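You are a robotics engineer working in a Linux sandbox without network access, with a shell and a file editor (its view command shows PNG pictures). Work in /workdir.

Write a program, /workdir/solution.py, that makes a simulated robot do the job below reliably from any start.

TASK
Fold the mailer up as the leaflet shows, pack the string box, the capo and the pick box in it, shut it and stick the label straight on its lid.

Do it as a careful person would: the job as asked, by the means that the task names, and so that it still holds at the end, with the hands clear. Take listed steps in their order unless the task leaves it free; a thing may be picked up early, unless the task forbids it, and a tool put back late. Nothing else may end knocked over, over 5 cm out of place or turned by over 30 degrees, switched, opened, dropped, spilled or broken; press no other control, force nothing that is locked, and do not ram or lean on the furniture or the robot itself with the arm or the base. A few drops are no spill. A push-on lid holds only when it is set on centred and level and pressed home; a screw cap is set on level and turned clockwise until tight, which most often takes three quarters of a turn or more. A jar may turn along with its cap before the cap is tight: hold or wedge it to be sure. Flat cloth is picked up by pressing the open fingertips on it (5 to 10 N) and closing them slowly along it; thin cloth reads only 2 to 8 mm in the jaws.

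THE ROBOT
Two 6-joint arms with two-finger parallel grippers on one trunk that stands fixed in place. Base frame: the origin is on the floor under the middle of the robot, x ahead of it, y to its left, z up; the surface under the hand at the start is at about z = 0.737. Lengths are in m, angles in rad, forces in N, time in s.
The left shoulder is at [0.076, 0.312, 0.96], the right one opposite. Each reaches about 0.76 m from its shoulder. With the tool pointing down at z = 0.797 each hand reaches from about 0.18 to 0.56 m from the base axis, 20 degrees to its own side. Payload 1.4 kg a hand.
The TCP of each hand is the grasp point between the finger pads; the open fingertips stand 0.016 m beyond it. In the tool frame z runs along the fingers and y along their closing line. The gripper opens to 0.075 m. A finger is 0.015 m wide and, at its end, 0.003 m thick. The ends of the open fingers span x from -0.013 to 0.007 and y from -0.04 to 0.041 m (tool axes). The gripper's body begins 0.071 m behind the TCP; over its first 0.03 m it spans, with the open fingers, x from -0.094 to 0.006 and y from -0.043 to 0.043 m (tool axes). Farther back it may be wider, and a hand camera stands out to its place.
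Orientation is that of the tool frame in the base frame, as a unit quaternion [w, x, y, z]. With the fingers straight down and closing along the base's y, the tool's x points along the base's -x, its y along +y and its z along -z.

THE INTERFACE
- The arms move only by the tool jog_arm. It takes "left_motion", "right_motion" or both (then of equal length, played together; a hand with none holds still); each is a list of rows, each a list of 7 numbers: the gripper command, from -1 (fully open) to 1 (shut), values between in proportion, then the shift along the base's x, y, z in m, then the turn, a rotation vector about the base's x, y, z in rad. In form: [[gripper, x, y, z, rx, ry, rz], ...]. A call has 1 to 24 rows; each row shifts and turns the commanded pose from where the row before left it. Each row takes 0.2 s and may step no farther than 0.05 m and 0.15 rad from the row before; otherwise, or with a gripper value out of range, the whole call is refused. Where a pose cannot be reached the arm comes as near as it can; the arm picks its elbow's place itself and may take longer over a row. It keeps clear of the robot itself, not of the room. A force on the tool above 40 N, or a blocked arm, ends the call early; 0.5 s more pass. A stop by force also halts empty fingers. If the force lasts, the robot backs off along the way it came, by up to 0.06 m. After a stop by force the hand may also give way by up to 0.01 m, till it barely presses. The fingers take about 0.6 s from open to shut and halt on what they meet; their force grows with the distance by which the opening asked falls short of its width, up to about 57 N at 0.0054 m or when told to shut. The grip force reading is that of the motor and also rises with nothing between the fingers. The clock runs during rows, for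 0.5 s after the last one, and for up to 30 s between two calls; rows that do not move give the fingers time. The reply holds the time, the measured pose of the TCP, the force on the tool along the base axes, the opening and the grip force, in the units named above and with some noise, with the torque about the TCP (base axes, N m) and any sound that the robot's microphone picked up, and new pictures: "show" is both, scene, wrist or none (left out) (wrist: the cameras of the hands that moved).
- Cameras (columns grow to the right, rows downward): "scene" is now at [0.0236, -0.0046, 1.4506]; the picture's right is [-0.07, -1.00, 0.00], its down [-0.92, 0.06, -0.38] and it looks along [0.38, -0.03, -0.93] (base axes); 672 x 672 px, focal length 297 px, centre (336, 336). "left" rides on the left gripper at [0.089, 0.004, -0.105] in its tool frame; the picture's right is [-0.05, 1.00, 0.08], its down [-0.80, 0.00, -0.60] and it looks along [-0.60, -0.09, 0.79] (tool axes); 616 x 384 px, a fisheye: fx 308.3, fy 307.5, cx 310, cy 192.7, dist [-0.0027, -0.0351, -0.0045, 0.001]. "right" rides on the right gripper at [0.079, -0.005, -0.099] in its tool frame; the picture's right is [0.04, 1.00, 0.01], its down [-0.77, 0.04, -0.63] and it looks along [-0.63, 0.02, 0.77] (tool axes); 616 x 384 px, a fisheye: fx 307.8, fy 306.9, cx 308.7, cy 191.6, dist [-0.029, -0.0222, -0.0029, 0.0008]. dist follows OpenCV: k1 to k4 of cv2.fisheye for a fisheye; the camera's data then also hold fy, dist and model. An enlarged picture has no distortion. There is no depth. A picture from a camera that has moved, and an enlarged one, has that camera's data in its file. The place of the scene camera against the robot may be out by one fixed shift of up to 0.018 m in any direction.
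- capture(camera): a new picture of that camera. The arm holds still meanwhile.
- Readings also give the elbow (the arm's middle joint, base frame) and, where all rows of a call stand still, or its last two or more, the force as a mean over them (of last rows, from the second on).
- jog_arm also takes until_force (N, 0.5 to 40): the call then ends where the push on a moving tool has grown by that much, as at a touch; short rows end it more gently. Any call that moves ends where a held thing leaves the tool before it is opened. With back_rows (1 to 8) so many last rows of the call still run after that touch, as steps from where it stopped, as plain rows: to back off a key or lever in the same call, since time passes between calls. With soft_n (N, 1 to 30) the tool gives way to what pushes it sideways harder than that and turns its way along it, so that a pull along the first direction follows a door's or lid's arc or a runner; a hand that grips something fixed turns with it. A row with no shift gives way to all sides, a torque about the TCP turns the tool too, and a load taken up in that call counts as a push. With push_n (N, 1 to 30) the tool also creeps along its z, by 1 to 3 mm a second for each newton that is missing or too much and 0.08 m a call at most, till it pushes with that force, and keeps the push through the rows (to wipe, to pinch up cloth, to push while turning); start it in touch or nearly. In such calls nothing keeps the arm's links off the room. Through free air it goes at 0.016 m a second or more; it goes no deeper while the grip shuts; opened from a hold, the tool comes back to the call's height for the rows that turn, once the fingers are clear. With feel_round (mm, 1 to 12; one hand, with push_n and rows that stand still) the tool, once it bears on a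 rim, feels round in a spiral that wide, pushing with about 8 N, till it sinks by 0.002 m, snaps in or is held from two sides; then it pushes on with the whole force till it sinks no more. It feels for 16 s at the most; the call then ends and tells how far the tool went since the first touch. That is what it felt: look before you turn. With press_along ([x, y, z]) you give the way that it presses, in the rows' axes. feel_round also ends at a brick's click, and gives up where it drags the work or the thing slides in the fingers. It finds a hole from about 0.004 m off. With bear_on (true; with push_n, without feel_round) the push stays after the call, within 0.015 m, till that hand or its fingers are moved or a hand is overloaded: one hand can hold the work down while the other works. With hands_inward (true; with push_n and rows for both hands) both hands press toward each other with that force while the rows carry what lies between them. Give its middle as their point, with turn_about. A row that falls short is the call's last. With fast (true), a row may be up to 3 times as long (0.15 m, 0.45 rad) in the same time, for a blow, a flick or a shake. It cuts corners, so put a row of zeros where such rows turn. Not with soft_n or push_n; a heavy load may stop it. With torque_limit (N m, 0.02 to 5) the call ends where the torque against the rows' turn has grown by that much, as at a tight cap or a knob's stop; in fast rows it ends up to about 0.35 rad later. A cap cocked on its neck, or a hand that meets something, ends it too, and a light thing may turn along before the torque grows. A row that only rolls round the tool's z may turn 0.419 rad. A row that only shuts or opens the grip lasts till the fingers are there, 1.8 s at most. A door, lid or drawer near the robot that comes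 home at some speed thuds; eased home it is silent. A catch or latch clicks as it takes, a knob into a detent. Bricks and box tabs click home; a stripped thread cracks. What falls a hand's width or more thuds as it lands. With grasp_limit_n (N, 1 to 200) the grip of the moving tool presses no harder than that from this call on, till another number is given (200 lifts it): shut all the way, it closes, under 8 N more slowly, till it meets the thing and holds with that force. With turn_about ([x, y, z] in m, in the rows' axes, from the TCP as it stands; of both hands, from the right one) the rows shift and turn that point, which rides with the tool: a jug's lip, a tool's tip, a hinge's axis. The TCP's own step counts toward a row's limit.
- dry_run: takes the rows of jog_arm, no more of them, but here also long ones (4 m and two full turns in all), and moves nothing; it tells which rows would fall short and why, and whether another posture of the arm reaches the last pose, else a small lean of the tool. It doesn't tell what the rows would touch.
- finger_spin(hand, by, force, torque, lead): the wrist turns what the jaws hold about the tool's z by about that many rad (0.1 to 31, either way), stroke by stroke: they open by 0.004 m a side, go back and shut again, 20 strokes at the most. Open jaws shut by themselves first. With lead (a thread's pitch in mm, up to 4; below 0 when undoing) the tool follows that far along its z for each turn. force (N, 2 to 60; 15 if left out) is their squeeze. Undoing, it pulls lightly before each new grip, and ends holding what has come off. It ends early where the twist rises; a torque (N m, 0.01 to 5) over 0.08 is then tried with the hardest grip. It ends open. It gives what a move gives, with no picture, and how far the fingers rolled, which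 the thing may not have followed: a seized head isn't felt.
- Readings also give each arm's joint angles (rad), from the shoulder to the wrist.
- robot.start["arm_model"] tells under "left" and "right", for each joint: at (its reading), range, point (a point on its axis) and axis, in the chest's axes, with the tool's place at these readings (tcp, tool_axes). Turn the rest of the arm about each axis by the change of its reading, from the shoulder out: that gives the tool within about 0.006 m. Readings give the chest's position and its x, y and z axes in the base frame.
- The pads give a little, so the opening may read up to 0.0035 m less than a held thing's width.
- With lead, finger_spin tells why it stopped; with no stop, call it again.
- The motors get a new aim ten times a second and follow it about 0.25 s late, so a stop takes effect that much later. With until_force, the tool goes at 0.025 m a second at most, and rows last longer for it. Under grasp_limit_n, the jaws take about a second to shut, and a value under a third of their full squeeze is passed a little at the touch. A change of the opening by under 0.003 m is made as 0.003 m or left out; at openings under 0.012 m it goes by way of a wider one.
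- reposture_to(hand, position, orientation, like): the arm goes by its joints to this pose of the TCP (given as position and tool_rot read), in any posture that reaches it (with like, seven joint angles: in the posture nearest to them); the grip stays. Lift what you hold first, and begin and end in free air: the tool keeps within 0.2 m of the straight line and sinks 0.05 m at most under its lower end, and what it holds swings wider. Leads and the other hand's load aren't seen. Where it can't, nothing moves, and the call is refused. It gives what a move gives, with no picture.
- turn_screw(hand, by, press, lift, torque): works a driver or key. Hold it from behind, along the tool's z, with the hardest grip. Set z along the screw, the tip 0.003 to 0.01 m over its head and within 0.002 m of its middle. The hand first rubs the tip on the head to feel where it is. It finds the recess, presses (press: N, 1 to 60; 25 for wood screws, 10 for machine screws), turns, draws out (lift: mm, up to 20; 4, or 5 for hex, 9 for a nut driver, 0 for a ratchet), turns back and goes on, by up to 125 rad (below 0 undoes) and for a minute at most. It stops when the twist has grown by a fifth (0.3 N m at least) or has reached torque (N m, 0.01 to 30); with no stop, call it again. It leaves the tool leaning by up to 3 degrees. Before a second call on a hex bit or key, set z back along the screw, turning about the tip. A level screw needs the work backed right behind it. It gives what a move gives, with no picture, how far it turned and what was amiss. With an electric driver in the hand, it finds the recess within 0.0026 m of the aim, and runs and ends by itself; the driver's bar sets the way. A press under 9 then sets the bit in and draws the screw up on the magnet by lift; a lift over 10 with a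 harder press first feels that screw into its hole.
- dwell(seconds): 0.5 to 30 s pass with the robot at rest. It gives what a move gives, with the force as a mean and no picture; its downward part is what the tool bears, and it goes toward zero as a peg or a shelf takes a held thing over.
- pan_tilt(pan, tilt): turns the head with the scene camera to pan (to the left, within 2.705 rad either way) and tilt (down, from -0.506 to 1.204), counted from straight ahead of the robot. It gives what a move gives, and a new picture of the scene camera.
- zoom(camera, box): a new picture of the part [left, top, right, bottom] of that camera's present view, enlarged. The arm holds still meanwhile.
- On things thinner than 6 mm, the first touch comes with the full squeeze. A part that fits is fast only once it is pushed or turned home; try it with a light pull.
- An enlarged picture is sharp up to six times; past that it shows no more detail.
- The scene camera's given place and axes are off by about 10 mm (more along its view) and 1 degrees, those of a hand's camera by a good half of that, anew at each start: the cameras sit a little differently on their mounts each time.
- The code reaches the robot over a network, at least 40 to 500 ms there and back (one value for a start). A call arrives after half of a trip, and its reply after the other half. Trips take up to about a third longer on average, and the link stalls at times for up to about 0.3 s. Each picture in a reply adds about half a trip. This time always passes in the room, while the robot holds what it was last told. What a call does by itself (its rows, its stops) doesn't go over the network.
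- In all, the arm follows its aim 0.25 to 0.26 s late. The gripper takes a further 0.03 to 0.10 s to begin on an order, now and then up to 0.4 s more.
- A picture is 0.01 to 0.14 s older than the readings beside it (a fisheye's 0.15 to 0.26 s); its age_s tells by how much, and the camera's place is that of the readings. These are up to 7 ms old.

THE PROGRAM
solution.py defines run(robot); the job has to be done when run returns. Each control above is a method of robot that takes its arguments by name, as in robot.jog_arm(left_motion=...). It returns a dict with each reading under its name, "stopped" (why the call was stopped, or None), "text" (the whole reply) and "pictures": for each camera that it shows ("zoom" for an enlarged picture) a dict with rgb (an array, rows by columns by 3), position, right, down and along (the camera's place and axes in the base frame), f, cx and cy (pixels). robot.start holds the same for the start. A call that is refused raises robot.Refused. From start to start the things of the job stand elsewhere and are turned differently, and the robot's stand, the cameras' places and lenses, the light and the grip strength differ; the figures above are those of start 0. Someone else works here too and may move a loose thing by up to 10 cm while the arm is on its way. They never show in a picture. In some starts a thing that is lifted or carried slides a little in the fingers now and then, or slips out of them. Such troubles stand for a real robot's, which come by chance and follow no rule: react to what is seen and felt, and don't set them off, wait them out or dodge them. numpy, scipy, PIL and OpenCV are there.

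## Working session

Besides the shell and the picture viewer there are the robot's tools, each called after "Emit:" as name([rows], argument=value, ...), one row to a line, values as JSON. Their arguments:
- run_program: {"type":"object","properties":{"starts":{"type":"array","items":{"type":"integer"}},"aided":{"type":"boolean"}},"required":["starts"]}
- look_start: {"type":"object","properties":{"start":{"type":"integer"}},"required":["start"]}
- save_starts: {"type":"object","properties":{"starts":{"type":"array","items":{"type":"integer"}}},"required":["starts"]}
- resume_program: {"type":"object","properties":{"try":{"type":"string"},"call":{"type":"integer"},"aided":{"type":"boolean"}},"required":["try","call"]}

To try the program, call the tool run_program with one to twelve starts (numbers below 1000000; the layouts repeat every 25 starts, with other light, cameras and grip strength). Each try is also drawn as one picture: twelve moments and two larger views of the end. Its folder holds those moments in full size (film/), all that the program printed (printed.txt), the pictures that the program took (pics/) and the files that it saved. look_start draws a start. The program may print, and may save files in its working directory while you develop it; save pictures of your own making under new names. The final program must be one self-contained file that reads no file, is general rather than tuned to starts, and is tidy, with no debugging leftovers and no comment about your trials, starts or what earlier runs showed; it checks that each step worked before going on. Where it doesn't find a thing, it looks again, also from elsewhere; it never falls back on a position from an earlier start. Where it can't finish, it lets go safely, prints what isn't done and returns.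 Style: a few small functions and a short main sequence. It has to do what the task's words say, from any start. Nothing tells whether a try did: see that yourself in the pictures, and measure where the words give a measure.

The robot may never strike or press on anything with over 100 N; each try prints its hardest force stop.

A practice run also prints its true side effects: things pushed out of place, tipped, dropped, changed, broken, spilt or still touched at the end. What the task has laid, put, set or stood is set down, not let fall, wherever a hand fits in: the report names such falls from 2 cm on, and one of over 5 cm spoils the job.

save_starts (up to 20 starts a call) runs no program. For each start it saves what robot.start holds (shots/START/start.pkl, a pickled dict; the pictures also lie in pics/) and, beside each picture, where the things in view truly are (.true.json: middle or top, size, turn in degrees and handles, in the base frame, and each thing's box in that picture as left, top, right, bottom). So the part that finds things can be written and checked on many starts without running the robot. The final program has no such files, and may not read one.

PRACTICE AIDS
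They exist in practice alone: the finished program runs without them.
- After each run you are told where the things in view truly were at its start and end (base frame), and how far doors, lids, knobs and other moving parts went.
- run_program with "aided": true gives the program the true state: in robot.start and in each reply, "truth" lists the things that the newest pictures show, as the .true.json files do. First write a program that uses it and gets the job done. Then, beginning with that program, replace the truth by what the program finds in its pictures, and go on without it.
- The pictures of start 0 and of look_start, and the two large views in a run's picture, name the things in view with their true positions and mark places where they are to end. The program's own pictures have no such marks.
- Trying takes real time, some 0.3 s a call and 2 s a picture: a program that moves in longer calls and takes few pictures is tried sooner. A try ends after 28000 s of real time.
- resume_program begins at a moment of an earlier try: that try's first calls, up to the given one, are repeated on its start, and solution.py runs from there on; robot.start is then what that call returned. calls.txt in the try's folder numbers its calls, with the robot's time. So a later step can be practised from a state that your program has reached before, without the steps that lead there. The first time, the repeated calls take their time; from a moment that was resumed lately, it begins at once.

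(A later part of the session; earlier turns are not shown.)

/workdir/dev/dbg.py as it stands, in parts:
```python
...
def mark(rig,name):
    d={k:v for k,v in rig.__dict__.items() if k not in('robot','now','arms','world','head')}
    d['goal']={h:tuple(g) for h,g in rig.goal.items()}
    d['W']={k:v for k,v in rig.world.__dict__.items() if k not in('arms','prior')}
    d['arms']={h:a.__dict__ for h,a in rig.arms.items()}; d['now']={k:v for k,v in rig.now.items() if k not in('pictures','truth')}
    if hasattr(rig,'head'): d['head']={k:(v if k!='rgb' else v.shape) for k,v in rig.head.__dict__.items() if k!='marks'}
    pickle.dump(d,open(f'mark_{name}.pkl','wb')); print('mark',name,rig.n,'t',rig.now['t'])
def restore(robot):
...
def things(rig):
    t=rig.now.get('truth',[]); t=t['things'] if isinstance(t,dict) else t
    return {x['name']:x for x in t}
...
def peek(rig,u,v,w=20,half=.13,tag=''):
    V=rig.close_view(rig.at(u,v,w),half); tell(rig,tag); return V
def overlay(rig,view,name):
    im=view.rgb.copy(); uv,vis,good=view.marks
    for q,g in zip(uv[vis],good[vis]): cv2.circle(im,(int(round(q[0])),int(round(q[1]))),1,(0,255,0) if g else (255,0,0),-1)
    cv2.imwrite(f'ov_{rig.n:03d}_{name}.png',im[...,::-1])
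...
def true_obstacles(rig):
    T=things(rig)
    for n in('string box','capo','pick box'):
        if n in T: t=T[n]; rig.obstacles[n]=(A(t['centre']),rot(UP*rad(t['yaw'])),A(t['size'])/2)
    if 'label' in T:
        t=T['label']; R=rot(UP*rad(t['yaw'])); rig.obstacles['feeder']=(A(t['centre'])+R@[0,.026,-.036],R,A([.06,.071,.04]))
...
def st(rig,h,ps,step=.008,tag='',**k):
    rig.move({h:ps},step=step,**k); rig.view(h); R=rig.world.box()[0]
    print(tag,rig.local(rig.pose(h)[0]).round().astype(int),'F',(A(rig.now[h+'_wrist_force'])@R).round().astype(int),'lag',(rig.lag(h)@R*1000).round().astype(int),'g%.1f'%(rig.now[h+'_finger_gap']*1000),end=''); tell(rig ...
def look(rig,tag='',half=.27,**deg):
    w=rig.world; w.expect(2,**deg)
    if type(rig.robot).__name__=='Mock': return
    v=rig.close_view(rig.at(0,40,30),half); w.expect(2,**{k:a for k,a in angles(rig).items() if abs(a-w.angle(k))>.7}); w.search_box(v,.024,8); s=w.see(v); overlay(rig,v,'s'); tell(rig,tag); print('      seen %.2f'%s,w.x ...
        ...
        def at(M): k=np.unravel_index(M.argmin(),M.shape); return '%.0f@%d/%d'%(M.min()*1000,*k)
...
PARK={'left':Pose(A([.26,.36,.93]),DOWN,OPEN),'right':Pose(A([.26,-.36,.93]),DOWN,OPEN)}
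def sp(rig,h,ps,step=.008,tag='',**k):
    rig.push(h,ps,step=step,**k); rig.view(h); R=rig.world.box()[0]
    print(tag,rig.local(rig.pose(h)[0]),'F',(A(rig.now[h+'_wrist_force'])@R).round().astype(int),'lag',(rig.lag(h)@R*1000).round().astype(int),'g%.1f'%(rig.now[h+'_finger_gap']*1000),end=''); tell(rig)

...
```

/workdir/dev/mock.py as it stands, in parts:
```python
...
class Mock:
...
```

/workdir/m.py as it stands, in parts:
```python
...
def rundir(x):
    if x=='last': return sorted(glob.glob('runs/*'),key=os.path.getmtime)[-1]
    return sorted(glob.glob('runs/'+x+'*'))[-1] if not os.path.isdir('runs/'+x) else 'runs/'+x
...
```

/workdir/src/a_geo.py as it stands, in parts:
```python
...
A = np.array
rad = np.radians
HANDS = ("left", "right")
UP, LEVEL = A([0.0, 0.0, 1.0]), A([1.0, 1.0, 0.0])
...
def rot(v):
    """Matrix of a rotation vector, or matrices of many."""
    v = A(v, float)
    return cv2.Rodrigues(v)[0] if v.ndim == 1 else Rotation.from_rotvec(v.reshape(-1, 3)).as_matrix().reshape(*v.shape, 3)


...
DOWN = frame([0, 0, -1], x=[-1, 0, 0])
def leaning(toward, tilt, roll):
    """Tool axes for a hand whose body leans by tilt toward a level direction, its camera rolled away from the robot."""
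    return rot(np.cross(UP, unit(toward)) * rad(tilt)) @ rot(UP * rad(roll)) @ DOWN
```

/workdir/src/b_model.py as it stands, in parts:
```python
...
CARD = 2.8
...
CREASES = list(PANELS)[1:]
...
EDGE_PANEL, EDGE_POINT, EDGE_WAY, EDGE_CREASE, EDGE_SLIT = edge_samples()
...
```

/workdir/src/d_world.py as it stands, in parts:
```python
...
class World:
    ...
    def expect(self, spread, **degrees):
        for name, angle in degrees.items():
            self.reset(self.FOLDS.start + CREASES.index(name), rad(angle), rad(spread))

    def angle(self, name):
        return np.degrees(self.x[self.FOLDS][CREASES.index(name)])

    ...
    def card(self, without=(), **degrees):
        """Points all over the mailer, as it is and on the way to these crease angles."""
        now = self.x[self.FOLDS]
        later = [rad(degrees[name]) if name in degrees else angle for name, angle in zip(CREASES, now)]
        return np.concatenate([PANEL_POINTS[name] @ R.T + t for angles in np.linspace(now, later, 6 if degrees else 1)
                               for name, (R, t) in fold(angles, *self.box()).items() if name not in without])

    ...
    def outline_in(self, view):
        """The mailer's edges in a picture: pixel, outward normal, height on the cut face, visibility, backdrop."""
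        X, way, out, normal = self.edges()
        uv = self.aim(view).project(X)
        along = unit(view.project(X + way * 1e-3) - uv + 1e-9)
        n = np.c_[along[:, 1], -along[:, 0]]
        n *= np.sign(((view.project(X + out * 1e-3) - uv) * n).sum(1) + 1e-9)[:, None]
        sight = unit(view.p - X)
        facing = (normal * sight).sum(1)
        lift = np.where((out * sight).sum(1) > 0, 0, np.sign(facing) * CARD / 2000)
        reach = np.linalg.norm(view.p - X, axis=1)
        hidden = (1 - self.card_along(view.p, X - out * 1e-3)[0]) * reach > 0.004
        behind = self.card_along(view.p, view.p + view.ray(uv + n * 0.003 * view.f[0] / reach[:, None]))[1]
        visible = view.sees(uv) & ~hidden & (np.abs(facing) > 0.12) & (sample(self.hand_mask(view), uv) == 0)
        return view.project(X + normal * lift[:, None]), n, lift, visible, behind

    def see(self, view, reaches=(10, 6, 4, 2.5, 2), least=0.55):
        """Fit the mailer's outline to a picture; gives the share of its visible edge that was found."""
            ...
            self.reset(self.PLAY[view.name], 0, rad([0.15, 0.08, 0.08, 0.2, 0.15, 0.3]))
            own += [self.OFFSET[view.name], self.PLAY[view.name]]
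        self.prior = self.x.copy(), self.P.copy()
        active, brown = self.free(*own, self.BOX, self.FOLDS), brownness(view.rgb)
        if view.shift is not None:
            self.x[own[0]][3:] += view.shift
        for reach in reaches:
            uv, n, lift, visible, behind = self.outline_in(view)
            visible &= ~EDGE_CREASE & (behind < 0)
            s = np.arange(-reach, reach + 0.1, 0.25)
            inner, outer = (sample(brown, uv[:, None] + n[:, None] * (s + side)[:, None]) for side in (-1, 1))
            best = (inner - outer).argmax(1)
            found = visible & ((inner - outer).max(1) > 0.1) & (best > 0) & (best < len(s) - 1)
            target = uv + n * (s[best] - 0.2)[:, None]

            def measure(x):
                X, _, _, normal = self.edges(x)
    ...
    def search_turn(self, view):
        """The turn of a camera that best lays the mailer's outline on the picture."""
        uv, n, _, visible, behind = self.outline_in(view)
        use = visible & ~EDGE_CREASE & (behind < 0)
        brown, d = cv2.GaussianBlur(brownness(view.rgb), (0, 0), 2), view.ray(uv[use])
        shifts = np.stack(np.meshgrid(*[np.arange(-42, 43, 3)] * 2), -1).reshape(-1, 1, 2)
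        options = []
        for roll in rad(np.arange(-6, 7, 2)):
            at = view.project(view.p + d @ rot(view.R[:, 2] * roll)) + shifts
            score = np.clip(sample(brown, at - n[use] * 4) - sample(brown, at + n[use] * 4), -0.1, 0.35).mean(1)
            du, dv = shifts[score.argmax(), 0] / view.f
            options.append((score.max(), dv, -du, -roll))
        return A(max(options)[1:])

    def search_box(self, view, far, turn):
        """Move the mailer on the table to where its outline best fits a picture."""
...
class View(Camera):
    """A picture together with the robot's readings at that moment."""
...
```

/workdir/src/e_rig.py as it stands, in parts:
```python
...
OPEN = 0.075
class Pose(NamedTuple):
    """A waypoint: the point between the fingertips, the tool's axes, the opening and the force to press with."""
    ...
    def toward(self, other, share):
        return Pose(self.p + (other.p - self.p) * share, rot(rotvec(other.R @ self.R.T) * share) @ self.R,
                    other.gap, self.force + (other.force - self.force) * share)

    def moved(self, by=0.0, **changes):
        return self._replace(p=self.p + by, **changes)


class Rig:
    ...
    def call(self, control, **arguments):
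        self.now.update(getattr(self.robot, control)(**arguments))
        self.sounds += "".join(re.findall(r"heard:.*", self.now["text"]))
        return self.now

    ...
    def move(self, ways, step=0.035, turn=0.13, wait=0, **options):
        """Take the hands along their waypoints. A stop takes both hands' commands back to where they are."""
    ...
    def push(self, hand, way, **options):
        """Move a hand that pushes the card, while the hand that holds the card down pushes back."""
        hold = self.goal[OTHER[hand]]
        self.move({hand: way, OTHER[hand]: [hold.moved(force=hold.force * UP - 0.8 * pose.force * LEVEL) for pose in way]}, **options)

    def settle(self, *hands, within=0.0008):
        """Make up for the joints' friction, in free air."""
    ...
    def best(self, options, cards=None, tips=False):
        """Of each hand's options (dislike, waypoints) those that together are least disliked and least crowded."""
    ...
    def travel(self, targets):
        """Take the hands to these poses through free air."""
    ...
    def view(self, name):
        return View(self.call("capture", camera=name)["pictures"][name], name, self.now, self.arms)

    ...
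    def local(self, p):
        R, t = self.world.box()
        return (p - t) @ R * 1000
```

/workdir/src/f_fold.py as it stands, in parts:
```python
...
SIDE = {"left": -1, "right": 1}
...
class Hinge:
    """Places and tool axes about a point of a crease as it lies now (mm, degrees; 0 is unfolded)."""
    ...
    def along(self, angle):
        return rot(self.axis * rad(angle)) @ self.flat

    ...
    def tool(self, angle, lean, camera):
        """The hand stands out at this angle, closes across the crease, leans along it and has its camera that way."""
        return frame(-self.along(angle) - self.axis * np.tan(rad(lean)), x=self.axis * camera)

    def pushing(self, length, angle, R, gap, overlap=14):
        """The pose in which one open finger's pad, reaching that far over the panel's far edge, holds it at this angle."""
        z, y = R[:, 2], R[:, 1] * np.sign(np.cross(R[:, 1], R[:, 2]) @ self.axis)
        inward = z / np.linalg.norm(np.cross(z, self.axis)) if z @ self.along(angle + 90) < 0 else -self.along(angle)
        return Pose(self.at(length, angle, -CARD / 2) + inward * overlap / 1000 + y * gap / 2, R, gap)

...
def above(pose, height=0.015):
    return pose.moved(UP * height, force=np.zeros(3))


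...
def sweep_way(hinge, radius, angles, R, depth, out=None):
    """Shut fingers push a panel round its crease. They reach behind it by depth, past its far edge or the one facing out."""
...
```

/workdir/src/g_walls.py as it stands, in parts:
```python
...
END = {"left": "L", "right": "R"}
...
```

Emit:
resume_program(try="069_start13", call=274, aided=true)

```text
start 13: the program ran to its end; ended at 509 s after 56 calls; force stops 0; side effects: none; picture: runs/072_start13/film.png
truly, at the start (base frame, m): mailer middle [0.399, 0.083, 0.751], turned -89.0 degrees; string box middle [0.335, 0.376, 0.764], turned -79.0 degrees; mailer inside top [0.403, 0.083, 0.753], turned -89.0 degrees; capo middle [0.419, 0.398, 0.765], turned -76.0 degrees; pick box middle [0.491, 0.401, 0.765], turned -145.0 degrees; label middle [0.572, -0.274, 0.825], turned -74.0 degrees; mailer right front ear middle [0.313, -0.04, 0.751], turned to -0.0 degrees (shut 90.0, open 0.0); mailer left inner wall middle [0.397, 0.27, 0.751], turned to 0.0 degrees (shut 90.0, open 0.0); mailer left wall top middle [0.398, 0.24, 0.751], turned to 0.0 degrees (shut 90.0, open 0.0); mailer front wall middle [0.31, 0.082, 0.751], turned to 0.0 degrees (shut 90.0, open 0.0); mailer left front ear middle [0.31, 0.204, 0.751], turned to -0.0 degrees (shut 90.0, open 0.0); mailer left outer wall middle [0.398, 0.209, 0.751], turned to 0.0 degrees (shut 90.0, open 0.0); spares tray middle [0.419, 0.398, 0.755], turned -76.0 degrees; mailer right outer wall middle [0.4, -0.043, 0.751], turned to 0.0 degrees (shut 90.0, open 0.0); mailer right wall top middle [0.401, -0.074, 0.751], turned to 0.0 degrees (shut 90.0, open 0.0); mailer right inner wall middle [0.401, -0.104, 0.751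], turned to 0.0 degrees (shut 90.0, open 0.0)
truly, at the end (base frame, m): mailer middle [0.443, 0.102, 0.751], turned -92.0 degrees; string box middle [0.335, 0.376, 0.764], turned -79.0 degrees; mailer inside top [0.447, 0.102, 0.753], turned -92.0 degrees; capo middle [0.419, 0.398, 0.765], turned -76.0 degrees; pick box middle [0.491, 0.401, 0.765], turned -145.0 degrees; label middle [0.572, -0.274, 0.825], turned -74.0 degrees; spares tray middle [0.419, 0.398, 0.755], turned -76.0 degrees; mailer left front ear middle [0.412, 0.199, 0.778], turned to 89.5 degrees (shut 90.0, open 0.0); mailer left wall top middle [0.446, 0.197, 0.806], turned to 89.8 degrees (shut 90.0, open 0.0); mailer left outer wall middle [0.446, 0.201, 0.779], turned to 89.5 degrees (shut 90.0, open 0.0); mailer left lid wing middle [0.504, 0.207, 0.867], turned to -0.8 degrees (shut 90.0, open 0.0); mailer left inner wall middle [0.446, 0.194, 0.779], turned to 90.6 degrees (shut 90.0, open 0.0); empty can middle [0.287, -0.679, 0.967], turned -166.0 degrees; mailer left back ear middle [0.481, 0.196, 0.778], turned to 89.5 degrees (shut 90.0, open 0.0); mailer front wall middle [0.381, 0.105, 0.778], turned to 88.9 degrees (shut 90.0, open 0.0); mailer tuck flap middle [0.492, 0.1, 0.949], turned to 0.7 degrees (shut 90.0, open 0.0)
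truly, parts that move: mailer right front ear turns from 90 (shut) to 0 (open) degrees: -0 at the start, -0 to 107 on the way, 89.5 at the end; mailer left inner wall turns from 90 (shut) to 0 (open) degrees: 0 at the start, 0 to 92.9 on the way, 90.6 at the end; mailer left wall top turns from 90 (shut) to 0 (open) degrees: 0 at the start, 0 to 90.2 on the way, 89.8 at the end; mailer front wall turns from 90 (shut) to 0 (open) degrees: 0 at the start, 0 to 88.9 on the way, 88.9 at the end; mailer left front ear turns from 90 (shut) to 0 (open) degrees: -0 at the start, -0 to 90 on the way, 89.5 at the end; mailer left outer wall turns from 90 (shut) to 0 (open) degrees: 0 at the start, 0 to 90.5 on the way, 89.5 at the end; mailer right outer wall turns from 90 (shut) to 0 (open) degrees: 0 at the start, 0 to 90.5 on the way, 89.5 at the end; mailer right wall top turns from 90 (shut) to 0 (open) degrees: 0 at the start, -0.3 to 156.7 on the way, 82 at the end
  plan cost 5.4 room 19 0.0s r d4.2 [195  -8  25] tilt 10@-53 cam@-91
  relook 0.91 [-1.3 -0.6 -0. ]
prise 0.0046 0.0208
prise 0.0039 0.0048
off [228 -12   5] F [ 2 -2  1] lag [-6  4  5] g0.0  295  box [441 107 751 -93   0] back=88 fearL=90 front=88 innerL=91 innerR=2 outerL=90 topL=89 topR=24
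top [124 -14  12] F [ 3 -3  7] lag [-9 -1 -8] g0.0  298   bearR=107 fearR=107 innerR=14 topR=157
over [158 -16  22] F [0 0 0] lag [-4  8  5] g60.2  300   bearR=85 fearR=98 innerR=4 topR=91
pinch [154 -16  20] F [ 1 -1  0] lag [0 8 6] g2.2  302   topR=84
mark pinched 302 t 466.4
lift [111.  -16.6  72. ] F [ 3  0 -1] lag [-21  14  18] g2.2  304   bearR=88 innerR=-3 outerR=70 topR=35
open [148.3 -16.2  94.8] F [0 0 0] lag [-5  8 10] g74.6  306   bearL=90 innerR=2 outerR=36 topR=63
  307   
      seen 0.88 [437.2 100.4 751.2] -93.2
mark lifted 307 t 474.6
  plan cost 3.4 room 19 0.0s r d2.1 [125 -32  78] tilt 28@-81 cam@-93
under [118 -19  35] F [ 1 -1  1] lag [-4  7  5] g74.6  309   bearR=85
roll [78 -7 23] F [ 3 -2  3] lag [-17  13   1] g38.4  318   bearR=90 fearR=93 innerR=41 outerR=90 topR=100
mark roll 318 t 489.6
  ! 320 None ['heard: click..heard: click, click']
 [96  2 10] F [0 0 1] lag [-4  5  0] g30.1  323   fearR=90 innerR=97 topR=82
 [ 96 -38  75] F [0 1 0] lag [-5  7  8] g30.1  325   
  326   
      seen 0.47 [438.6 102.7 751.2] -93.2
mark rolled 326 t 499.6
  330  box [443 102 751 -92   0] 
      seen 0.75 [435.7  97.5 751.2] -93.4
mark tray 330 t 508.7
```

```bash
cd /workdir && ls runs/072_start13/pics runs/072_start13/*.png | tr '\n' ' '; python3 m.py 072 700 2 './ov_330*' './ov_326*'
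```

```text
runs/072_start13/film.png runs/072_start13/ov_276_r.png runs/072_start13/ov_307_s.png runs/072_start13/ov_326_s.png runs/072_start13/ov_330_s.png  runs/072_start13/pics: 325_zoom.json 325_zoom.png 327_right.json 327_right.png 347_right.json 347_right.png 350_right.json 350_right.png 353_right.json 353_right.png 355_right.json 355_right.png 357_right.json 357_right.png 359_right.json 359_right.png 360_zoom.json 360_zoom.png 362_right.json 362_right.png 372_right.json 372_right.png 377_right.json 377_right.png 379_right.json 379_right.png 380_zoom.json 380_zoom.png 384_zoom.json 384_zoom.png runs/072_start13 2 (1400, 700)
```

View /tmp/a.png

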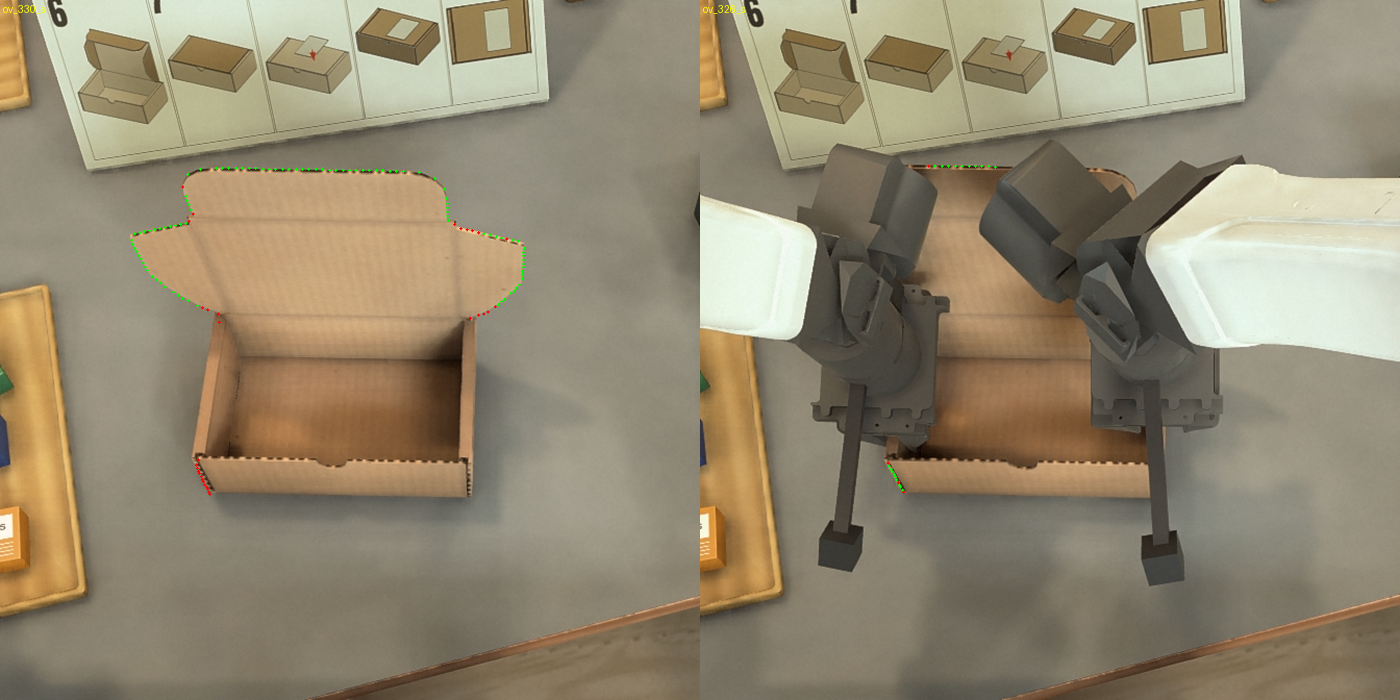

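```bash
cd /workdir && cat > dev/off.py <<'E'
"""offline: load src + dbg, restore a mark, load a picture as a View"""
import sys,glob,json,pickle,zlib,base64,os
sys.path.insert(0,'/workdir'); sys.path.insert(0,'/workdir/dev')
from PIL import Image
from m import rundir
exec(compile(''.join(open(f).read()+'\n' for f in sorted(glob.glob('/workdir/src/*.py')))+open('/workdir/dev/dbg.py').read(),'all','exec'))
def load(run,name,start=13):
    global STATE
    from mock import Mock
    STATE=base64.b64encode(zlib.compress(open(f'{rundir(run)}/mark_{name}.pkl','rb').read())); return restore(Mock(start))
def picture(rig,run,pic):
    f=glob.glob(f'{rundir(run)}/pics/{pic}*.png')[0]; d=json.load(open(f[:-3]+'json')); d['rgb']=A(Image.open(f).convert('RGB'))
    n=f[:-4].split('_')[-1]; return View(d,'scene' if n=='zoom' else n,rig.now,rig.arms)
E
python3 - <<'E'
s=open('/workdir/src/d_world.py').read()
s=s.replace('''        lift = np.where((out * sight).sum(1) > 0, 0, np.sign(facing) * CARD / 2000)
''','''        lift = np.where((out * sight).sum(1) > 0, -1 * EDGE_CREASE, 1) * np.sign(facing) * CARD / 2000
''').replace("visible &= ~EDGE_CREASE & (behind < 0)","visible &= behind < 0").replace("visible & ~EDGE_CREASE & (behind < 0)","visible & (behind < 0)")
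open('/workdir/src/d_world.py','w').write(s)
E
cat > /tmp/t.py <<'E'
exec(open('/workdir/dev/off.py').read())
rig=load('072','tray'); w=rig.world; v=picture(rig,'072','384')
print(w.x[w.BOX]*1000,{k:round(w.angle(k)) for k in CREASES})
w.expect(1,front=89,back=89,outerL=90,outerR=90,topL=87,topR=87,innerL=93,innerR=93,fearL=90,fearR=90,bearL=90,bearR=90); w.expect(3,lid=0,tuck=0,wingL=0,wingR=0)
w.search_box(v,.024,8); print(w.see(v),w.x[w.BOX]*1000,{k:round(w.angle(k),1) for k in CREASES}); os.chdir('/tmp'); overlay(rig,v,'s')
E
python3 /tmp/t.py; cp /tmp/ov_330_s.png /tmp/a.png
```

```text
[  435.6505    97.4909   751.2047     0.         0.     -1630.191 ] {'front': 89, 'back': 87, 'lid': 7, 'tuck': 2, 'fearR': 90, 'bearR': 90, 'outerR': 90, 'topR': 82, 'innerR': 97, 'wingR': 0, 'fearL': 90, 'bearL': 90, 'outerL': 90, 'topL': 90, 'innerL': 91, 'wingL': -2}
0.9267515923566879 [  440.0411    96.932    751.2049     0.         0.     -1627.8703] {'front': np.float64(89.0), 'back': np.float64(89.5), 'lid': np.float64(4.8), 'tuck': np.float64(1.6), 'fearR': np.float64(90.0), 'bearR': np.float64(90.0), 'outerR': np.float64(88.5), 'topR': np.float64(87.0), 'innerR': np.float64(93.0), 'wingR': np.float64(1.2), 'fearL': np.float64(90.0), 'bearL': np.float64(90.0), 'outerL': np.float64(89.9), 'topL': np.float64(87.0), 'innerL': np.float64(93.0), 'wingL': np.float64(-0.8)}
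```

View /tmp/a.png

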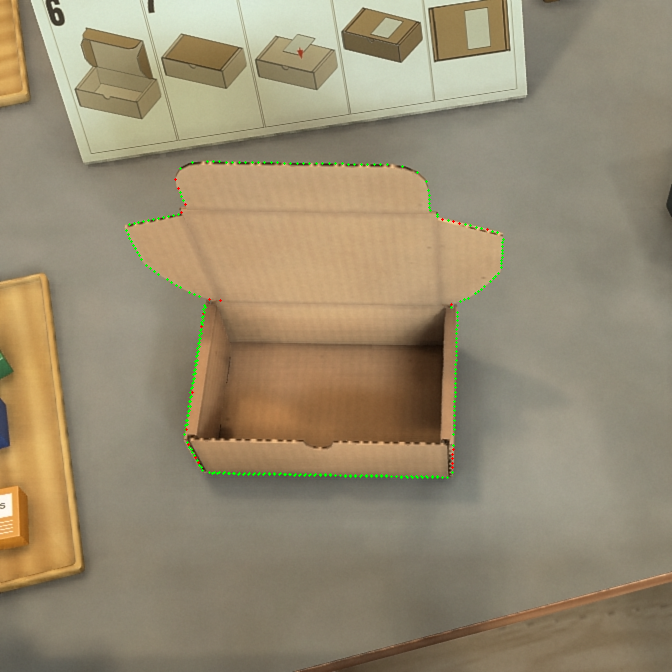

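```bash
cd /workdir && cat > /tmp/t.py <<'E'
import json,numpy as np
for n in range(25):
    T={}
    for c in['scene','left','right']:
        for t in json.load(open(f'shots/{n}/pics/000_{c}.true.json'))['things']: T[t['name']]=t
    s=''
    for k in('string box','capo','pick box','label','mailer'):
        if k in T:
            c=T[k]['centre']; r=np.hypot(c[0]-.076,c[1]-(.312 if k!='label' else -.312)); s+=' | %.2f %5.2f %4.0f r%.2f'%(c[0],c[1],T[k]['yaw'],r)
        else: s+=' | '+' '*21
    print('%2d'%n,s)
print(T['capo'],T['label'],[k for k in T if not k.startswith('mailer')])
E
python3 /tmp/t.py
```

```text
 0  | 0.37  0.29  -86 r0.30 | 0.46  0.30  -82 r0.38 | 0.56  0.31 -177 r0.48 | 0.48 -0.36  -83 r0.41 | 0.40 -0.11  -34 r0.53
 1  | 0.45  0.42  -82 r0.38 | 0.53  0.44  -79 r0.47 | 0.63  0.44   -5 r0.57 | 0.65 -0.20  -86 r0.58 | 0.50  0.04   36 r0.50
 2  | 0.31  0.40  -82 r0.25 | 0.39  0.41  -79 r0.33 | 0.47  0.40  101 r0.41 | 0.50 -0.22  -81 r0.44 | 0.36  0.10  -66 r0.35
 3  | 0.32  0.44  -77 r0.28 | 0.41  0.47  -74 r0.37 | 0.51  0.49    2 r0.46 | 0.56 -0.14  -80 r0.52 | 0.44  0.14  -94 r0.40
 4  | 0.42  0.15 -107 r0.39 | 0.51  0.13 -103 r0.47 | 0.59  0.13  -28 r0.54 | 0.33 -0.48 -108 r0.30 | 0.39 -0.20  -73 r0.60
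 5  | 0.43  0.31  -88 r0.36 | 0.51  0.31  -85 r0.44 | 0.59  0.32  -82 r0.51 | 0.58 -0.32  -87 r0.50 | 0.46  0.02  159 r0.48
 6  | 0.54  0.26 -104 r0.47 | 0.62  0.24 -100 r0.54 | 0.70  0.23  150 r0.63 | 0.47 -0.44  -97 r0.42 | 0.47 -0.11 -131 r0.58
 7  | 0.41  0.36  -87 r0.33 | 0.49  0.37  -84 r0.42 | 0.57  0.35 -112 r0.50 | 0.48 -0.25  -91 r0.41 | 0.34  0.01  -88 r0.40
 8  | 0.33  0.29  -85 r0.25 | 0.41  0.30  -81 r0.34 | 0.49  0.31  102 r0.42 | 0.49 -0.30  -86 r0.42 | 0.35 -0.01 -115 r0.42
 9  | 0.51  0.45  -99 r0.45 | 0.58  0.44  -96 r0.52 | 0.65  0.41   91 r0.59 | 0.56 -0.27  -91 r0.49 | 0.47  0.05  -94 r0.48
10  | 0.47  0.30 -101 r0.40 | 0.55  0.29  -98 r0.47 | 0.62  0.27   81 r0.55 | 0.43 -0.40  -96 r0.37 | 0.41 -0.07  -59 r0.51
11  | 0.45  0.27 -105 r0.37 | 0.53  0.25 -102 r0.46 | 0.62  0.24   71 r0.54 | 0.39 -0.41 -102 r0.33 | 0.38 -0.08  -84 r0.50
12  | 0.30  0.41  -89 r0.24 | 0.39  0.42  -86 r0.33 | 0.47  0.44   68 r0.42 | 0.48 -0.27  -85 r0.41 | 0.39  0.04  -69 r0.42
13  | 0.34  0.38  -79 r0.27 | 0.42  0.40  -76 r0.35 | 0.49  0.40 -145 r0.42 | 0.57 -0.27  -74 r0.50 | 0.40  0.08  -89 r0.40
14  | 0.39  0.47  -85 r0.35 | 0.47  0.48  -82 r0.43 | 0.54  0.51   87 r0.51 | 0.55 -0.20  -84 r0.49 | 0.39  0.11 -103 r0.37
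15  | 0.39  0.36  -89 r0.32 | 0.47  0.37  -85 r0.40 | 0.55  0.39 -111 r0.48 | 0.55 -0.29  -83 r0.48 | 0.48  0.05  -52 r0.48
16  | 0.41  0.39  -88 r0.35 | 0.49  0.40  -85 r0.43 | 0.56  0.43 -104 r0.50 | 0.55 -0.28  -81 r0.48 | 0.46 -0.01  -65 r0.50
17  | 0.36  0.27  -84 r0.29 | 0.45  0.29  -81 r0.38 | 0.54  0.31 -127 r0.47 | 0.45 -0.31  -91 r0.38 | 0.36 -0.07  -92 r0.47
18  | 0.53  0.29 -105 r0.45 | 0.61  0.28 -101 r0.53 | 0.68  0.26  -98 r0.61 | 0.44 -0.35 -101 r0.37 | 0.47 -0.06  -65 r0.54
19  | 0.35  0.49  -85 r0.33 | 0.44  0.51  -81 r0.41 | 0.50  0.54  -59 r0.48 | 0.52 -0.17  -78 r0.46 | 0.42  0.12  -76 r0.40
20  | 0.48  0.42 -100 r0.42 | 0.57  0.41  -97 r0.50 | 0.63  0.38   87 r0.56 | 0.50 -0.26  -97 r0.42 | 0.49  0.08 -136 r0.47
21  | 0.49  0.39 -101 r0.42 | 0.57  0.38  -98 r0.50 | 0.64  0.36  -59 r0.57 | 0.48 -0.26 -100 r0.41 | 0.44  0.01  -47 r0.47
22  | 0.55  0.57 -140 r0.54 | 0.53  0.65  -78 r0.57 | 0.51  0.73   38 r0.60 | 0.56 -0.07  -78 r0.54 | 0.36  0.20  -62 r0.30
23  | 0.44  0.19 -104 r0.38 | 0.52  0.17 -101 r0.46 | 0.59  0.14    8 r0.54 | 0.39 -0.45 -103 r0.34 | 0.41 -0.15 -119 r0.57
24  | 0.37  0.37  -98 r0.30 | 0.46  0.36  -95 r0.39 | 0.55  0.37  167 r0.48 | 0.43 -0.33  -93 r0.35 | 0.42  0.06 -178 r0.43
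{'name': 'capo', 'centre': [0.458, 0.36, 0.758], 'size': [0.072, 0.041, 0.022], 'yaw': -95.0, 'tilt': 0, 'foot_top_z': [0.746, 0.769], 'box': [479, 240, 522, 274]} {'name': 'label', 'centre': [0.429, -0.332, 0.816], 'size': [0.06, 0.09, 0.0], 'yaw': -93.0, 'tilt': 0, 'foot_top_z': [0.815, 0.817], 'box': [75, 170, 118, 230]} ['string box', 'capo', 'pick box', 'label']
```

```bash
cd /workdir && cat > src/i_pack.py <<'E'
# ---------------------------------------------------------------- packing

SLOT = {"string box": 55, "capo": -1, "pick box": -56}      # where each thing goes, along u (mm)


def pack_options(rig, thing, u):
    """Ways to take a thing by its sides and set it down in the mailer, its length from front to back."""
    middle, axes, half = thing
    across = np.arctan2(*(rig.way(0, 1) @ axes)[1::-1]) % np.pi
    for quarter, lean, side, v, turn in product(range(4), (-30, -15, 0, 15, 25, 35), (0, -7, 7, -14, 14), (4, -10), (across, across - np.pi)):
        width, base = 2 * half[1 - quarter % 2], axes @ rot(UP * quarter * np.pi / 2)
        if width > 0.063 or v - half[0] * 1000 < -45:
            continue
        level = base @ rot([0, -rad(lean), 0]) @ DOWN
        pick = Pose(middle + UP * (0.007 - half[2]), rot(base[:, 0] * rad(side)) @ level, min(width + 0.026, OPEN))
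        place = Pose(rig.at(u, v, CARD + 7), rot(UP * turn) @ level)
        way = [pick.moved(-0.06 * pick.R[:, 2]), pick, pick.moved(gap=0.0), pick.moved(UP * 0.025, gap=0.0)]
        way += [Pose(pick.p + (place.p - pick.p) * k + UP * 0.072, rot(UP * turn * k) @ level) for k in (0.1, 0.4, 0.7, 1)]
        way += [place.moved(UP * 0.026), place] + [place.moved(UP * h, gap=width + 0.008) for h in (0, 0.07)]
        yield (lean / 25) ** 2 + (side / 5) ** 2 + (4 - v) / 10 + 3 * (quarter % 2), way


def pack(rig, name):
    hand = "left"
    way = rig.best({hand: list(pack_options(rig, rig.obstacles.pop(name), SLOT[name]))})[hand]
    rig.travel({hand: way[0]})
    rig.view(hand)
    rig.move({hand: [way[1].toward(way[0], 0.3)]})
    rig.settle(hand, within=0.0015)
    rig.move({hand: way[1:2]}, step=0.012)
    rig.move({hand: way[2:3]}, wait=5, grasp_limit_n=10)
    rig.move({hand: way[3:9]}, step=0.025, turn=0.12)
    rig.settle(hand, within=0.0015)
    rig.view(hand)
    rig.move({hand: way[9:10]}, step=0.01)
    rig.move({hand: way[10:]}, step=0.015)
    rig.trim[hand] *= 0
E
cat > src/j_lid.py <<'E'
# ---------------------------------------------------------------- the lid

def lid_hold_options(rig, hand):
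    """Ways to take the standing lid by its faces, reaching over a wing."""
    s = SIDE[hand]
    for place, lean, camera in product((165, 175), (22, 32, 42), (s, -s)):
        wing = Hinge(rig, "wing" + END[hand], place)
        grip = Pose(wing.at(-13, 0), wing.tool(0, -s * lean, camera))
        yield (lean / 25) ** 2 + (place - 165) / 10, [grip.moved(-0.1 * grip.R[:, 2], gap=0.05), grip.moved(gap=0.05), grip]


def tuck_fold_options(rig, hand, peak):
    """Ways to push the tuck flap of the standing lid forward and down."""
    s = SIDE[hand]
    for u, aside, last, roll in product((10, 40), (0, 0.4, 0.8), (62, 76), range(-120, 121, 30)):
        tuck, way = Hinge(rig, "tuck", s * u), []
        for angle in np.linspace(-25, peak, 10):
            R = leaning(rig.way(s * aside, -1), np.interp(angle, (0, 70), (40, last)), roll)
            way.append(sweep_way(tuck, 33, [angle], R, 15)[0].moved(force=4 * (angle > 0) * tuck.along(angle + 90)))
        yield u / 20 + aside + (76 - last) / 7, [above(way[0], 0.04)] + way + [
            above(way[-2], 0), above(way[-4], 0), above(way[-5], 0.03)]


def wing_fold_options(rig, hand, peak):
    """Ways to push a wing of the standing lid forward and in."""
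    s = SIDE[hand]
    wing = Hinge(rig, "wing" + END[hand], 176)
    for first, last, tilt, roll in product((0.2, 0.6), (0.8, 1.5, 3), (52, 64, 76), range(-120, 121, 30)):
        way = []
        for angle in np.linspace(-25, peak, 10):
            R = leaning(rig.way(s, -np.interp(angle, (0, 70), (first, last))), tilt, roll)
            way.append(sweep_way(wing, 32, [angle], R, 14)[0].moved(force=2 * (angle > 0) * wing.along(angle + 90)))
        yield 1 / last + (76 - tilt) / 12, [way[0].moved(rig.way(s, 0) * 0.04)] + way + [
            above(way[-2], 0), above(way[-4], 0), above(way[-5], 0).moved(rig.way(s, 0) * 0.03)]


def wall_pin_options(rig, hand, force):
    """Ways to bear on the top of a side wall, clear of the lid's swing."""
    s = SIDE[hand]
    for v, tilt, lean, camera in product((0, -20), (32, 42), (-15, 0, 15, 30), (s, -s)):
        pin = Pose(rig.at(s * 95, v, 57), Hinge(rig, "outer" + END[hand], v).tool(90 - tilt, s * lean, camera), 0.0, -force * UP)
        yield (tilt / 30) ** 2 + (lean / 20) ** 2 - v / 20, [above(pin, 0.03), pin]


def shut_options(rig, hand):
    """Ways to bring the lid down with one finger while the other steers the tuck flap in behind the front wall."""
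    s, lid = SIDE[hand], Hinge(rig, "lid", 0)
    for lean, camera, first in product((-10, 0, 10, 20, 30), (1, -1), (20, 35)):
        def fork(angle, tool, gap, overlap, force=2.0):
            return lid.pushing(119.5, angle, lid.tool(tool, s * lean, camera), gap, overlap).moved(force=force * lid.along(angle + 90))
        start = rig.world.angle("lid") - 7
        way = [fork(start, first, OPEN, -25, 0), fork(start, first, OPEN, 20, 0), fork(20, first, OPEN, 24), fork(35, 28, OPEN, 30)]
        way += [fork(52, 28, OPEN, 33), fork(56, 28, 0.038, 33), fork(65, 28, 0.038, 33), fork(74, 28, 0.038, 33)]
        way += [fork(74, 8, 0.06, 28), fork(82, 8, 0.06, 18, 3), fork(91, 8, 0.06, 14, 12), fork(60, 8, 0.06, 14, 0)]
        yield (lean / 15) ** 2 + first / 20, way
E
cat > dev/x23.py <<'E'
def run(robot):
    rig=restore(robot); w=rig.world; L,R=HANDS
    look(rig); true_obstacles(rig)
    for n in SLOT: pack(rig,n); print(n,rig.now['t'])
    rig.travel(PARK); look(rig); mark(rig,'packed')
    for n in SLOT:
        t=things(rig).get(n); print(n,t and (rig.local(A(t['centre'])),t['yaw']))
    lidprep(rig,R,L)
def lidprep(rig,a,b):
    w=rig.world
    ways=rig.best({a:list(lid_hold_options(rig,a)),b:list(tuck_fold_options(rig,b,165))},{a:w.card(['lid','wing'+END[a]]),b:w.card(['tuck','lid'])})
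    rig.travel({h:ways[h][0] for h in ways}); st(rig,a,ways[a][1:],.02,'hold',wait=3,grasp_limit_n=200); mark(rig,'lidheld')
    way=ways[b]; rig.move({b:way[1:2]})
    for k in(2,5,8): rig.push(b,way[k:k+3],step=.012); peek(rig,0,30,100,.2)
    rig.call('dwell',seconds=3); rig.push(b,way[-3:],step=.015); look(rig,tuck=92); mark(rig,'tuck')
    way=rig.best({b:list(wing_fold_options(rig,b,155))},{b:w.card(['wing'+END[b],'lid'])})[b]
    rig.travel({b:way[0]}); sp(rig,b,way[1:-3],.012,'wing',wait=15); rig.push(b,way[-3:],step=.015); look(rig,**{'wing'+END[b]:88}); mark(rig,'wing1')
E
./mo x23 072 tray
```

```text
resume 072_start13 call 330
  plan cost 10.9 room 19 0.1s l d1.0 [-247 -111   65] tilt 25@14 cam@14
  why l 0 cost 10.9 d1.0 slack 326@0/5 table 20@10/3 robot 19@0/28 card -5@10/13 | [-43 -32  82] tilt 25@-59 cam@-59 > [55  4 80] tilt 25@-90 cam@-90
  plan cost 9.9 room 4 0.1s l d2.0 [-332  -45   59] tilt 35@-163 cam@-163
  plan cost 8.1 room 19 0.2s l d2.4 [-291   17   64] tilt 25@-52 cam@-52
  plan cost 1.4 room 19 0.0s r d0.8 [167  59 142] tilt 68@-1 cam@9 | l d0.5 [-10 123 225] tilt 40@-90 cam@-123
  plan cost 0.4 room 19 0.1s l d0.3 [-142  105  119] tilt 76@-149 cam@-58
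mock calls 45 t 75.30000000000001
```

```bash
cd /workdir && python3 - <<'E'
s=open('src/i_pack.py').read()
s=s.replace('"string box": 55, "capo": -1, "pick box": -56}','"string box": 52, "pick box": -54, "capo": -2}')
s=s.replace("place = Pose(rig.at(u, v, CARD + 7), rot(UP * turn) @ level)","place = Pose(rig.at(u, v, CARD + 7 + abs(u) / 25), rot(rig.way(0, -1) * u / 440) @ rot(UP * turn) @ level)")
s=s.replace("[place.moved(UP * h, gap=width + 0.008) for h in (0, 0.07)]","[place.moved(UP * h, gap=width + 0.007) for h in (0, 0.07)]")
open('src/i_pack.py','w').write(s)
E
./mo x23 072 tray
```

```text
resume 072_start13 call 330
  plan cost 4.2 room 19 0.1s l d2.0 [-239 -108   59] tilt 35@14 cam@14
  plan cost 2.7 room 19 0.2s l d2.4 [-291   17   64] tilt 25@-52 cam@-52
  plan cost 2.1 room 19 0.1s l d2.0 [-266  -24   59] tilt 35@17 cam@17
  plan cost 1.4 room 19 0.0s r d0.8 [167  59 142] tilt 68@-1 cam@9 | l d0.5 [-10 123 225] tilt 40@-90 cam@-123
  plan cost 0.4 room 19 0.1s l d0.3 [-142  105  119] tilt 76@-149 cam@-58
mock calls 45 t 79.10000000000001
```

Emit:
resume_program(try="072_start13", call=330, aided=true)

```text
start 13: the program ran to its end; ended at 631 s after 64 calls; force stops 0; side effects: pa mailer lid is still touched; pa mailer right dust is still touched; picture: runs/073_start13/film.png
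truly, at the start (base frame, m): mailer middle [0.399, 0.083, 0.751], turned -89.0 degrees; string box middle [0.335, 0.376, 0.764], turned -79.0 degrees; mailer inside top [0.403, 0.083, 0.753], turned -89.0 degrees; capo middle [0.419, 0.398, 0.765], turned -76.0 degrees; pick box middle [0.491, 0.401, 0.765], turned -145.0 degrees; label middle [0.572, -0.274, 0.825], turned -74.0 degrees; mailer right front ear middle [0.313, -0.04, 0.751], turned to -0.0 degrees (shut 90.0, open 0.0); mailer left inner wall middle [0.397, 0.27, 0.751], turned to 0.0 degrees (shut 90.0, open 0.0); mailer left wall top middle [0.398, 0.24, 0.751], turned to 0.0 degrees (shut 90.0, open 0.0); mailer front wall middle [0.31, 0.082, 0.751], turned to 0.0 degrees (shut 90.0, open 0.0); mailer left front ear middle [0.31, 0.204, 0.751], turned to -0.0 degrees (shut 90.0, open 0.0); mailer left outer wall middle [0.398, 0.209, 0.751], turned to 0.0 degrees (shut 90.0, open 0.0); spares tray middle [0.419, 0.398, 0.755], turned -76.0 degrees; mailer right outer wall middle [0.4, -0.043, 0.751], turned to 0.0 degrees (shut 90.0, open 0.0); mailer right wall top middle [0.401, -0.074, 0.751], turned to 0.0 degrees (shut 90.0, open 0.0); mailer right inner wall middle [0.401, -0.104, 0.751], turned to 0.0 degrees (shut 90.0, open 0.0)
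truly, at the end (base frame, m): mailer middle [0.452, 0.093, 0.751], turned -101.0 degrees; string box middle [0.444, 0.041, 0.762], turned 168.0 degrees; mailer inside top [0.456, 0.093, 0.753], turned -101.0 degrees; capo middle [0.449, 0.105, 0.764], turned 174.0 degrees; pick box middle [0.442, 0.159, 0.763], turned 175.0 degrees; mailer right lid wing middle [0.487, -0.022, 0.868], turned to -1.1 degrees (shut 90.0, open 0.0); mailer left lid wing middle [0.505, 0.18, 0.866], turned to 67.4 degrees (shut 90.0, open 0.0); mailer left wall top middle [0.469, 0.187, 0.806], turned to 89.8 degrees (shut 90.0, open 0.0); mailer right wall top middle [0.434, 0.0, 0.807], turned to 82.0 degrees (shut 90.0, open 0.0); mailer left outer wall middle [0.47, 0.19, 0.779], turned to 89.5 degrees (shut 90.0, open 0.0); mailer left inner wall middle [0.468, 0.184, 0.779], turned to 90.5 degrees (shut 90.0, open 0.0); mailer right inner wall middle [0.435, 0.003, 0.78], turned to 97.2 degrees (shut 90.0, open 0.0); mailer right outer wall middle [0.434, -0.004, 0.779], turned to 89.5 degrees (shut 90.0, open 0.0); mailer lid middle [0.506, 0.083, 0.866], turned to 5.4 degrees (shut 90.0, open 0.0); mailer left front ear middle [0.435, 0.193, 0.778], turned to 89.5 degrees (shut 90.0, open 0.0); mailer right front ear middle [0.4, 0.006, 0.778], turned to 89.5 degrees (shut 90.0, open 0.0)
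truly, parts that move: mailer right front ear turns from 90 (shut) to 0 (open) degrees: -0 at the start, -0 to 107 on the way, 89.5 at the end; mailer left inner wall turns from 90 (shut) to 0 (open) degrees: 0 at the start, 0 to 92.9 on the way, 90.5 at the end; mailer left wall top turns from 90 (shut) to 0 (open) degrees: 0 at the start, 0 to 90.2 on the way, 89.8 at the end; mailer front wall turns from 90 (shut) to 0 (open) degrees: 0 at the start, 0 to 89.4 on the way, 89.4 at the end; mailer left front ear turns from 90 (shut) to 0 (open) degrees: -0 at the start, -0 to 90 on the way, 89.5 at the end; mailer left outer wall turns from 90 (shut) to 0 (open) degrees: 0 at the start, 0 to 90.5 on the way, 89.5 at the end; mailer right outer wall turns from 90 (shut) to 0 (open) degrees: 0 at the start, 0 to 90.5 on the way, 89.5 at the end; mailer right wall top turns from 90 (shut) to 0 (open) degrees: 0 at the start, -0.3 to 156.7 on the way, 82 at the end
  331  box [443 102 751 -92   0] bearL=90 fearL=90 front=89 innerL=91 outerL=90 topL=90
      seen 0.70 [439.6  96.7 751.2] -93.0
  plan cost 3.6 room 19 0.1s l d2.0 [-240 -111   59] tilt 35@14 cam@14
string box 532.6
  plan cost 2.7 room 19 0.2s l d2.4 [-291   16   64] tilt 25@-52 cam@-52
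pick box 559.2
  plan cost 2.1 room 19 0.1s l d2.0 [-267  -26   59] tilt 35@17 cam@17
capo 582.7
  375  box [446  94 751 -98   0] 
      seen 0.60 [443.3  88.5 751.2] -98.8
mark packed 375 t 586.3
string box (array([48.3,  5.1, 10.8]), 172.0)
pick box (array([-66.1, -20.7,  11.8]), 179.0)
capo (array([-15.1,  -3.7,  12.8]), 177.0)
  plan cost 1.4 room 19 0.1s r d0.8 [167  59 142] tilt 68@-1 cam@9 | l d0.5 [-10 118 227] tilt 40@-90 cam@-117
hold [80 55 99] F [1 0 0] lag [-6  6  6] g2.2  378   back=90 fearR=90 innerR=97 lid=6 outerR=90 topR=82
mark lidheld 378 t 599.0
  381  box [444  95 751 -95   0] lid=9 tuck=19 wingR=4
  383  box [446  96 751 -96   0] tuck=75
  385  box [ 453   98  751 -102    0] lid=6 tuck=84 wingR=-2
  388  box [ 450   97  751 -100    0] tuck=47
      seen 0.93 [446.8  91.  751.2] -100.5
mark tuck 388 t 613.8
  plan cost 0.4 room 19 0.1s l d0.3 [-135  111  123] tilt 76@-149 cam@-75
wing [-74.7  43.6 113.1] F [-4 -2 -1] lag [19 -1 11] g0.0  392  box [ 452   94  751 -101    0] wingL=120
  394   wingL=67
      seen 0.92 [448.8  88.  751.2] -101.6
mark wing1 394 t 630.7
```

```bash
cd /workdir && python3 m.py 073 400 4 386-500:zoom 386-500:left
```

```text
runs/073_start13 14 (1600, 1298)
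```

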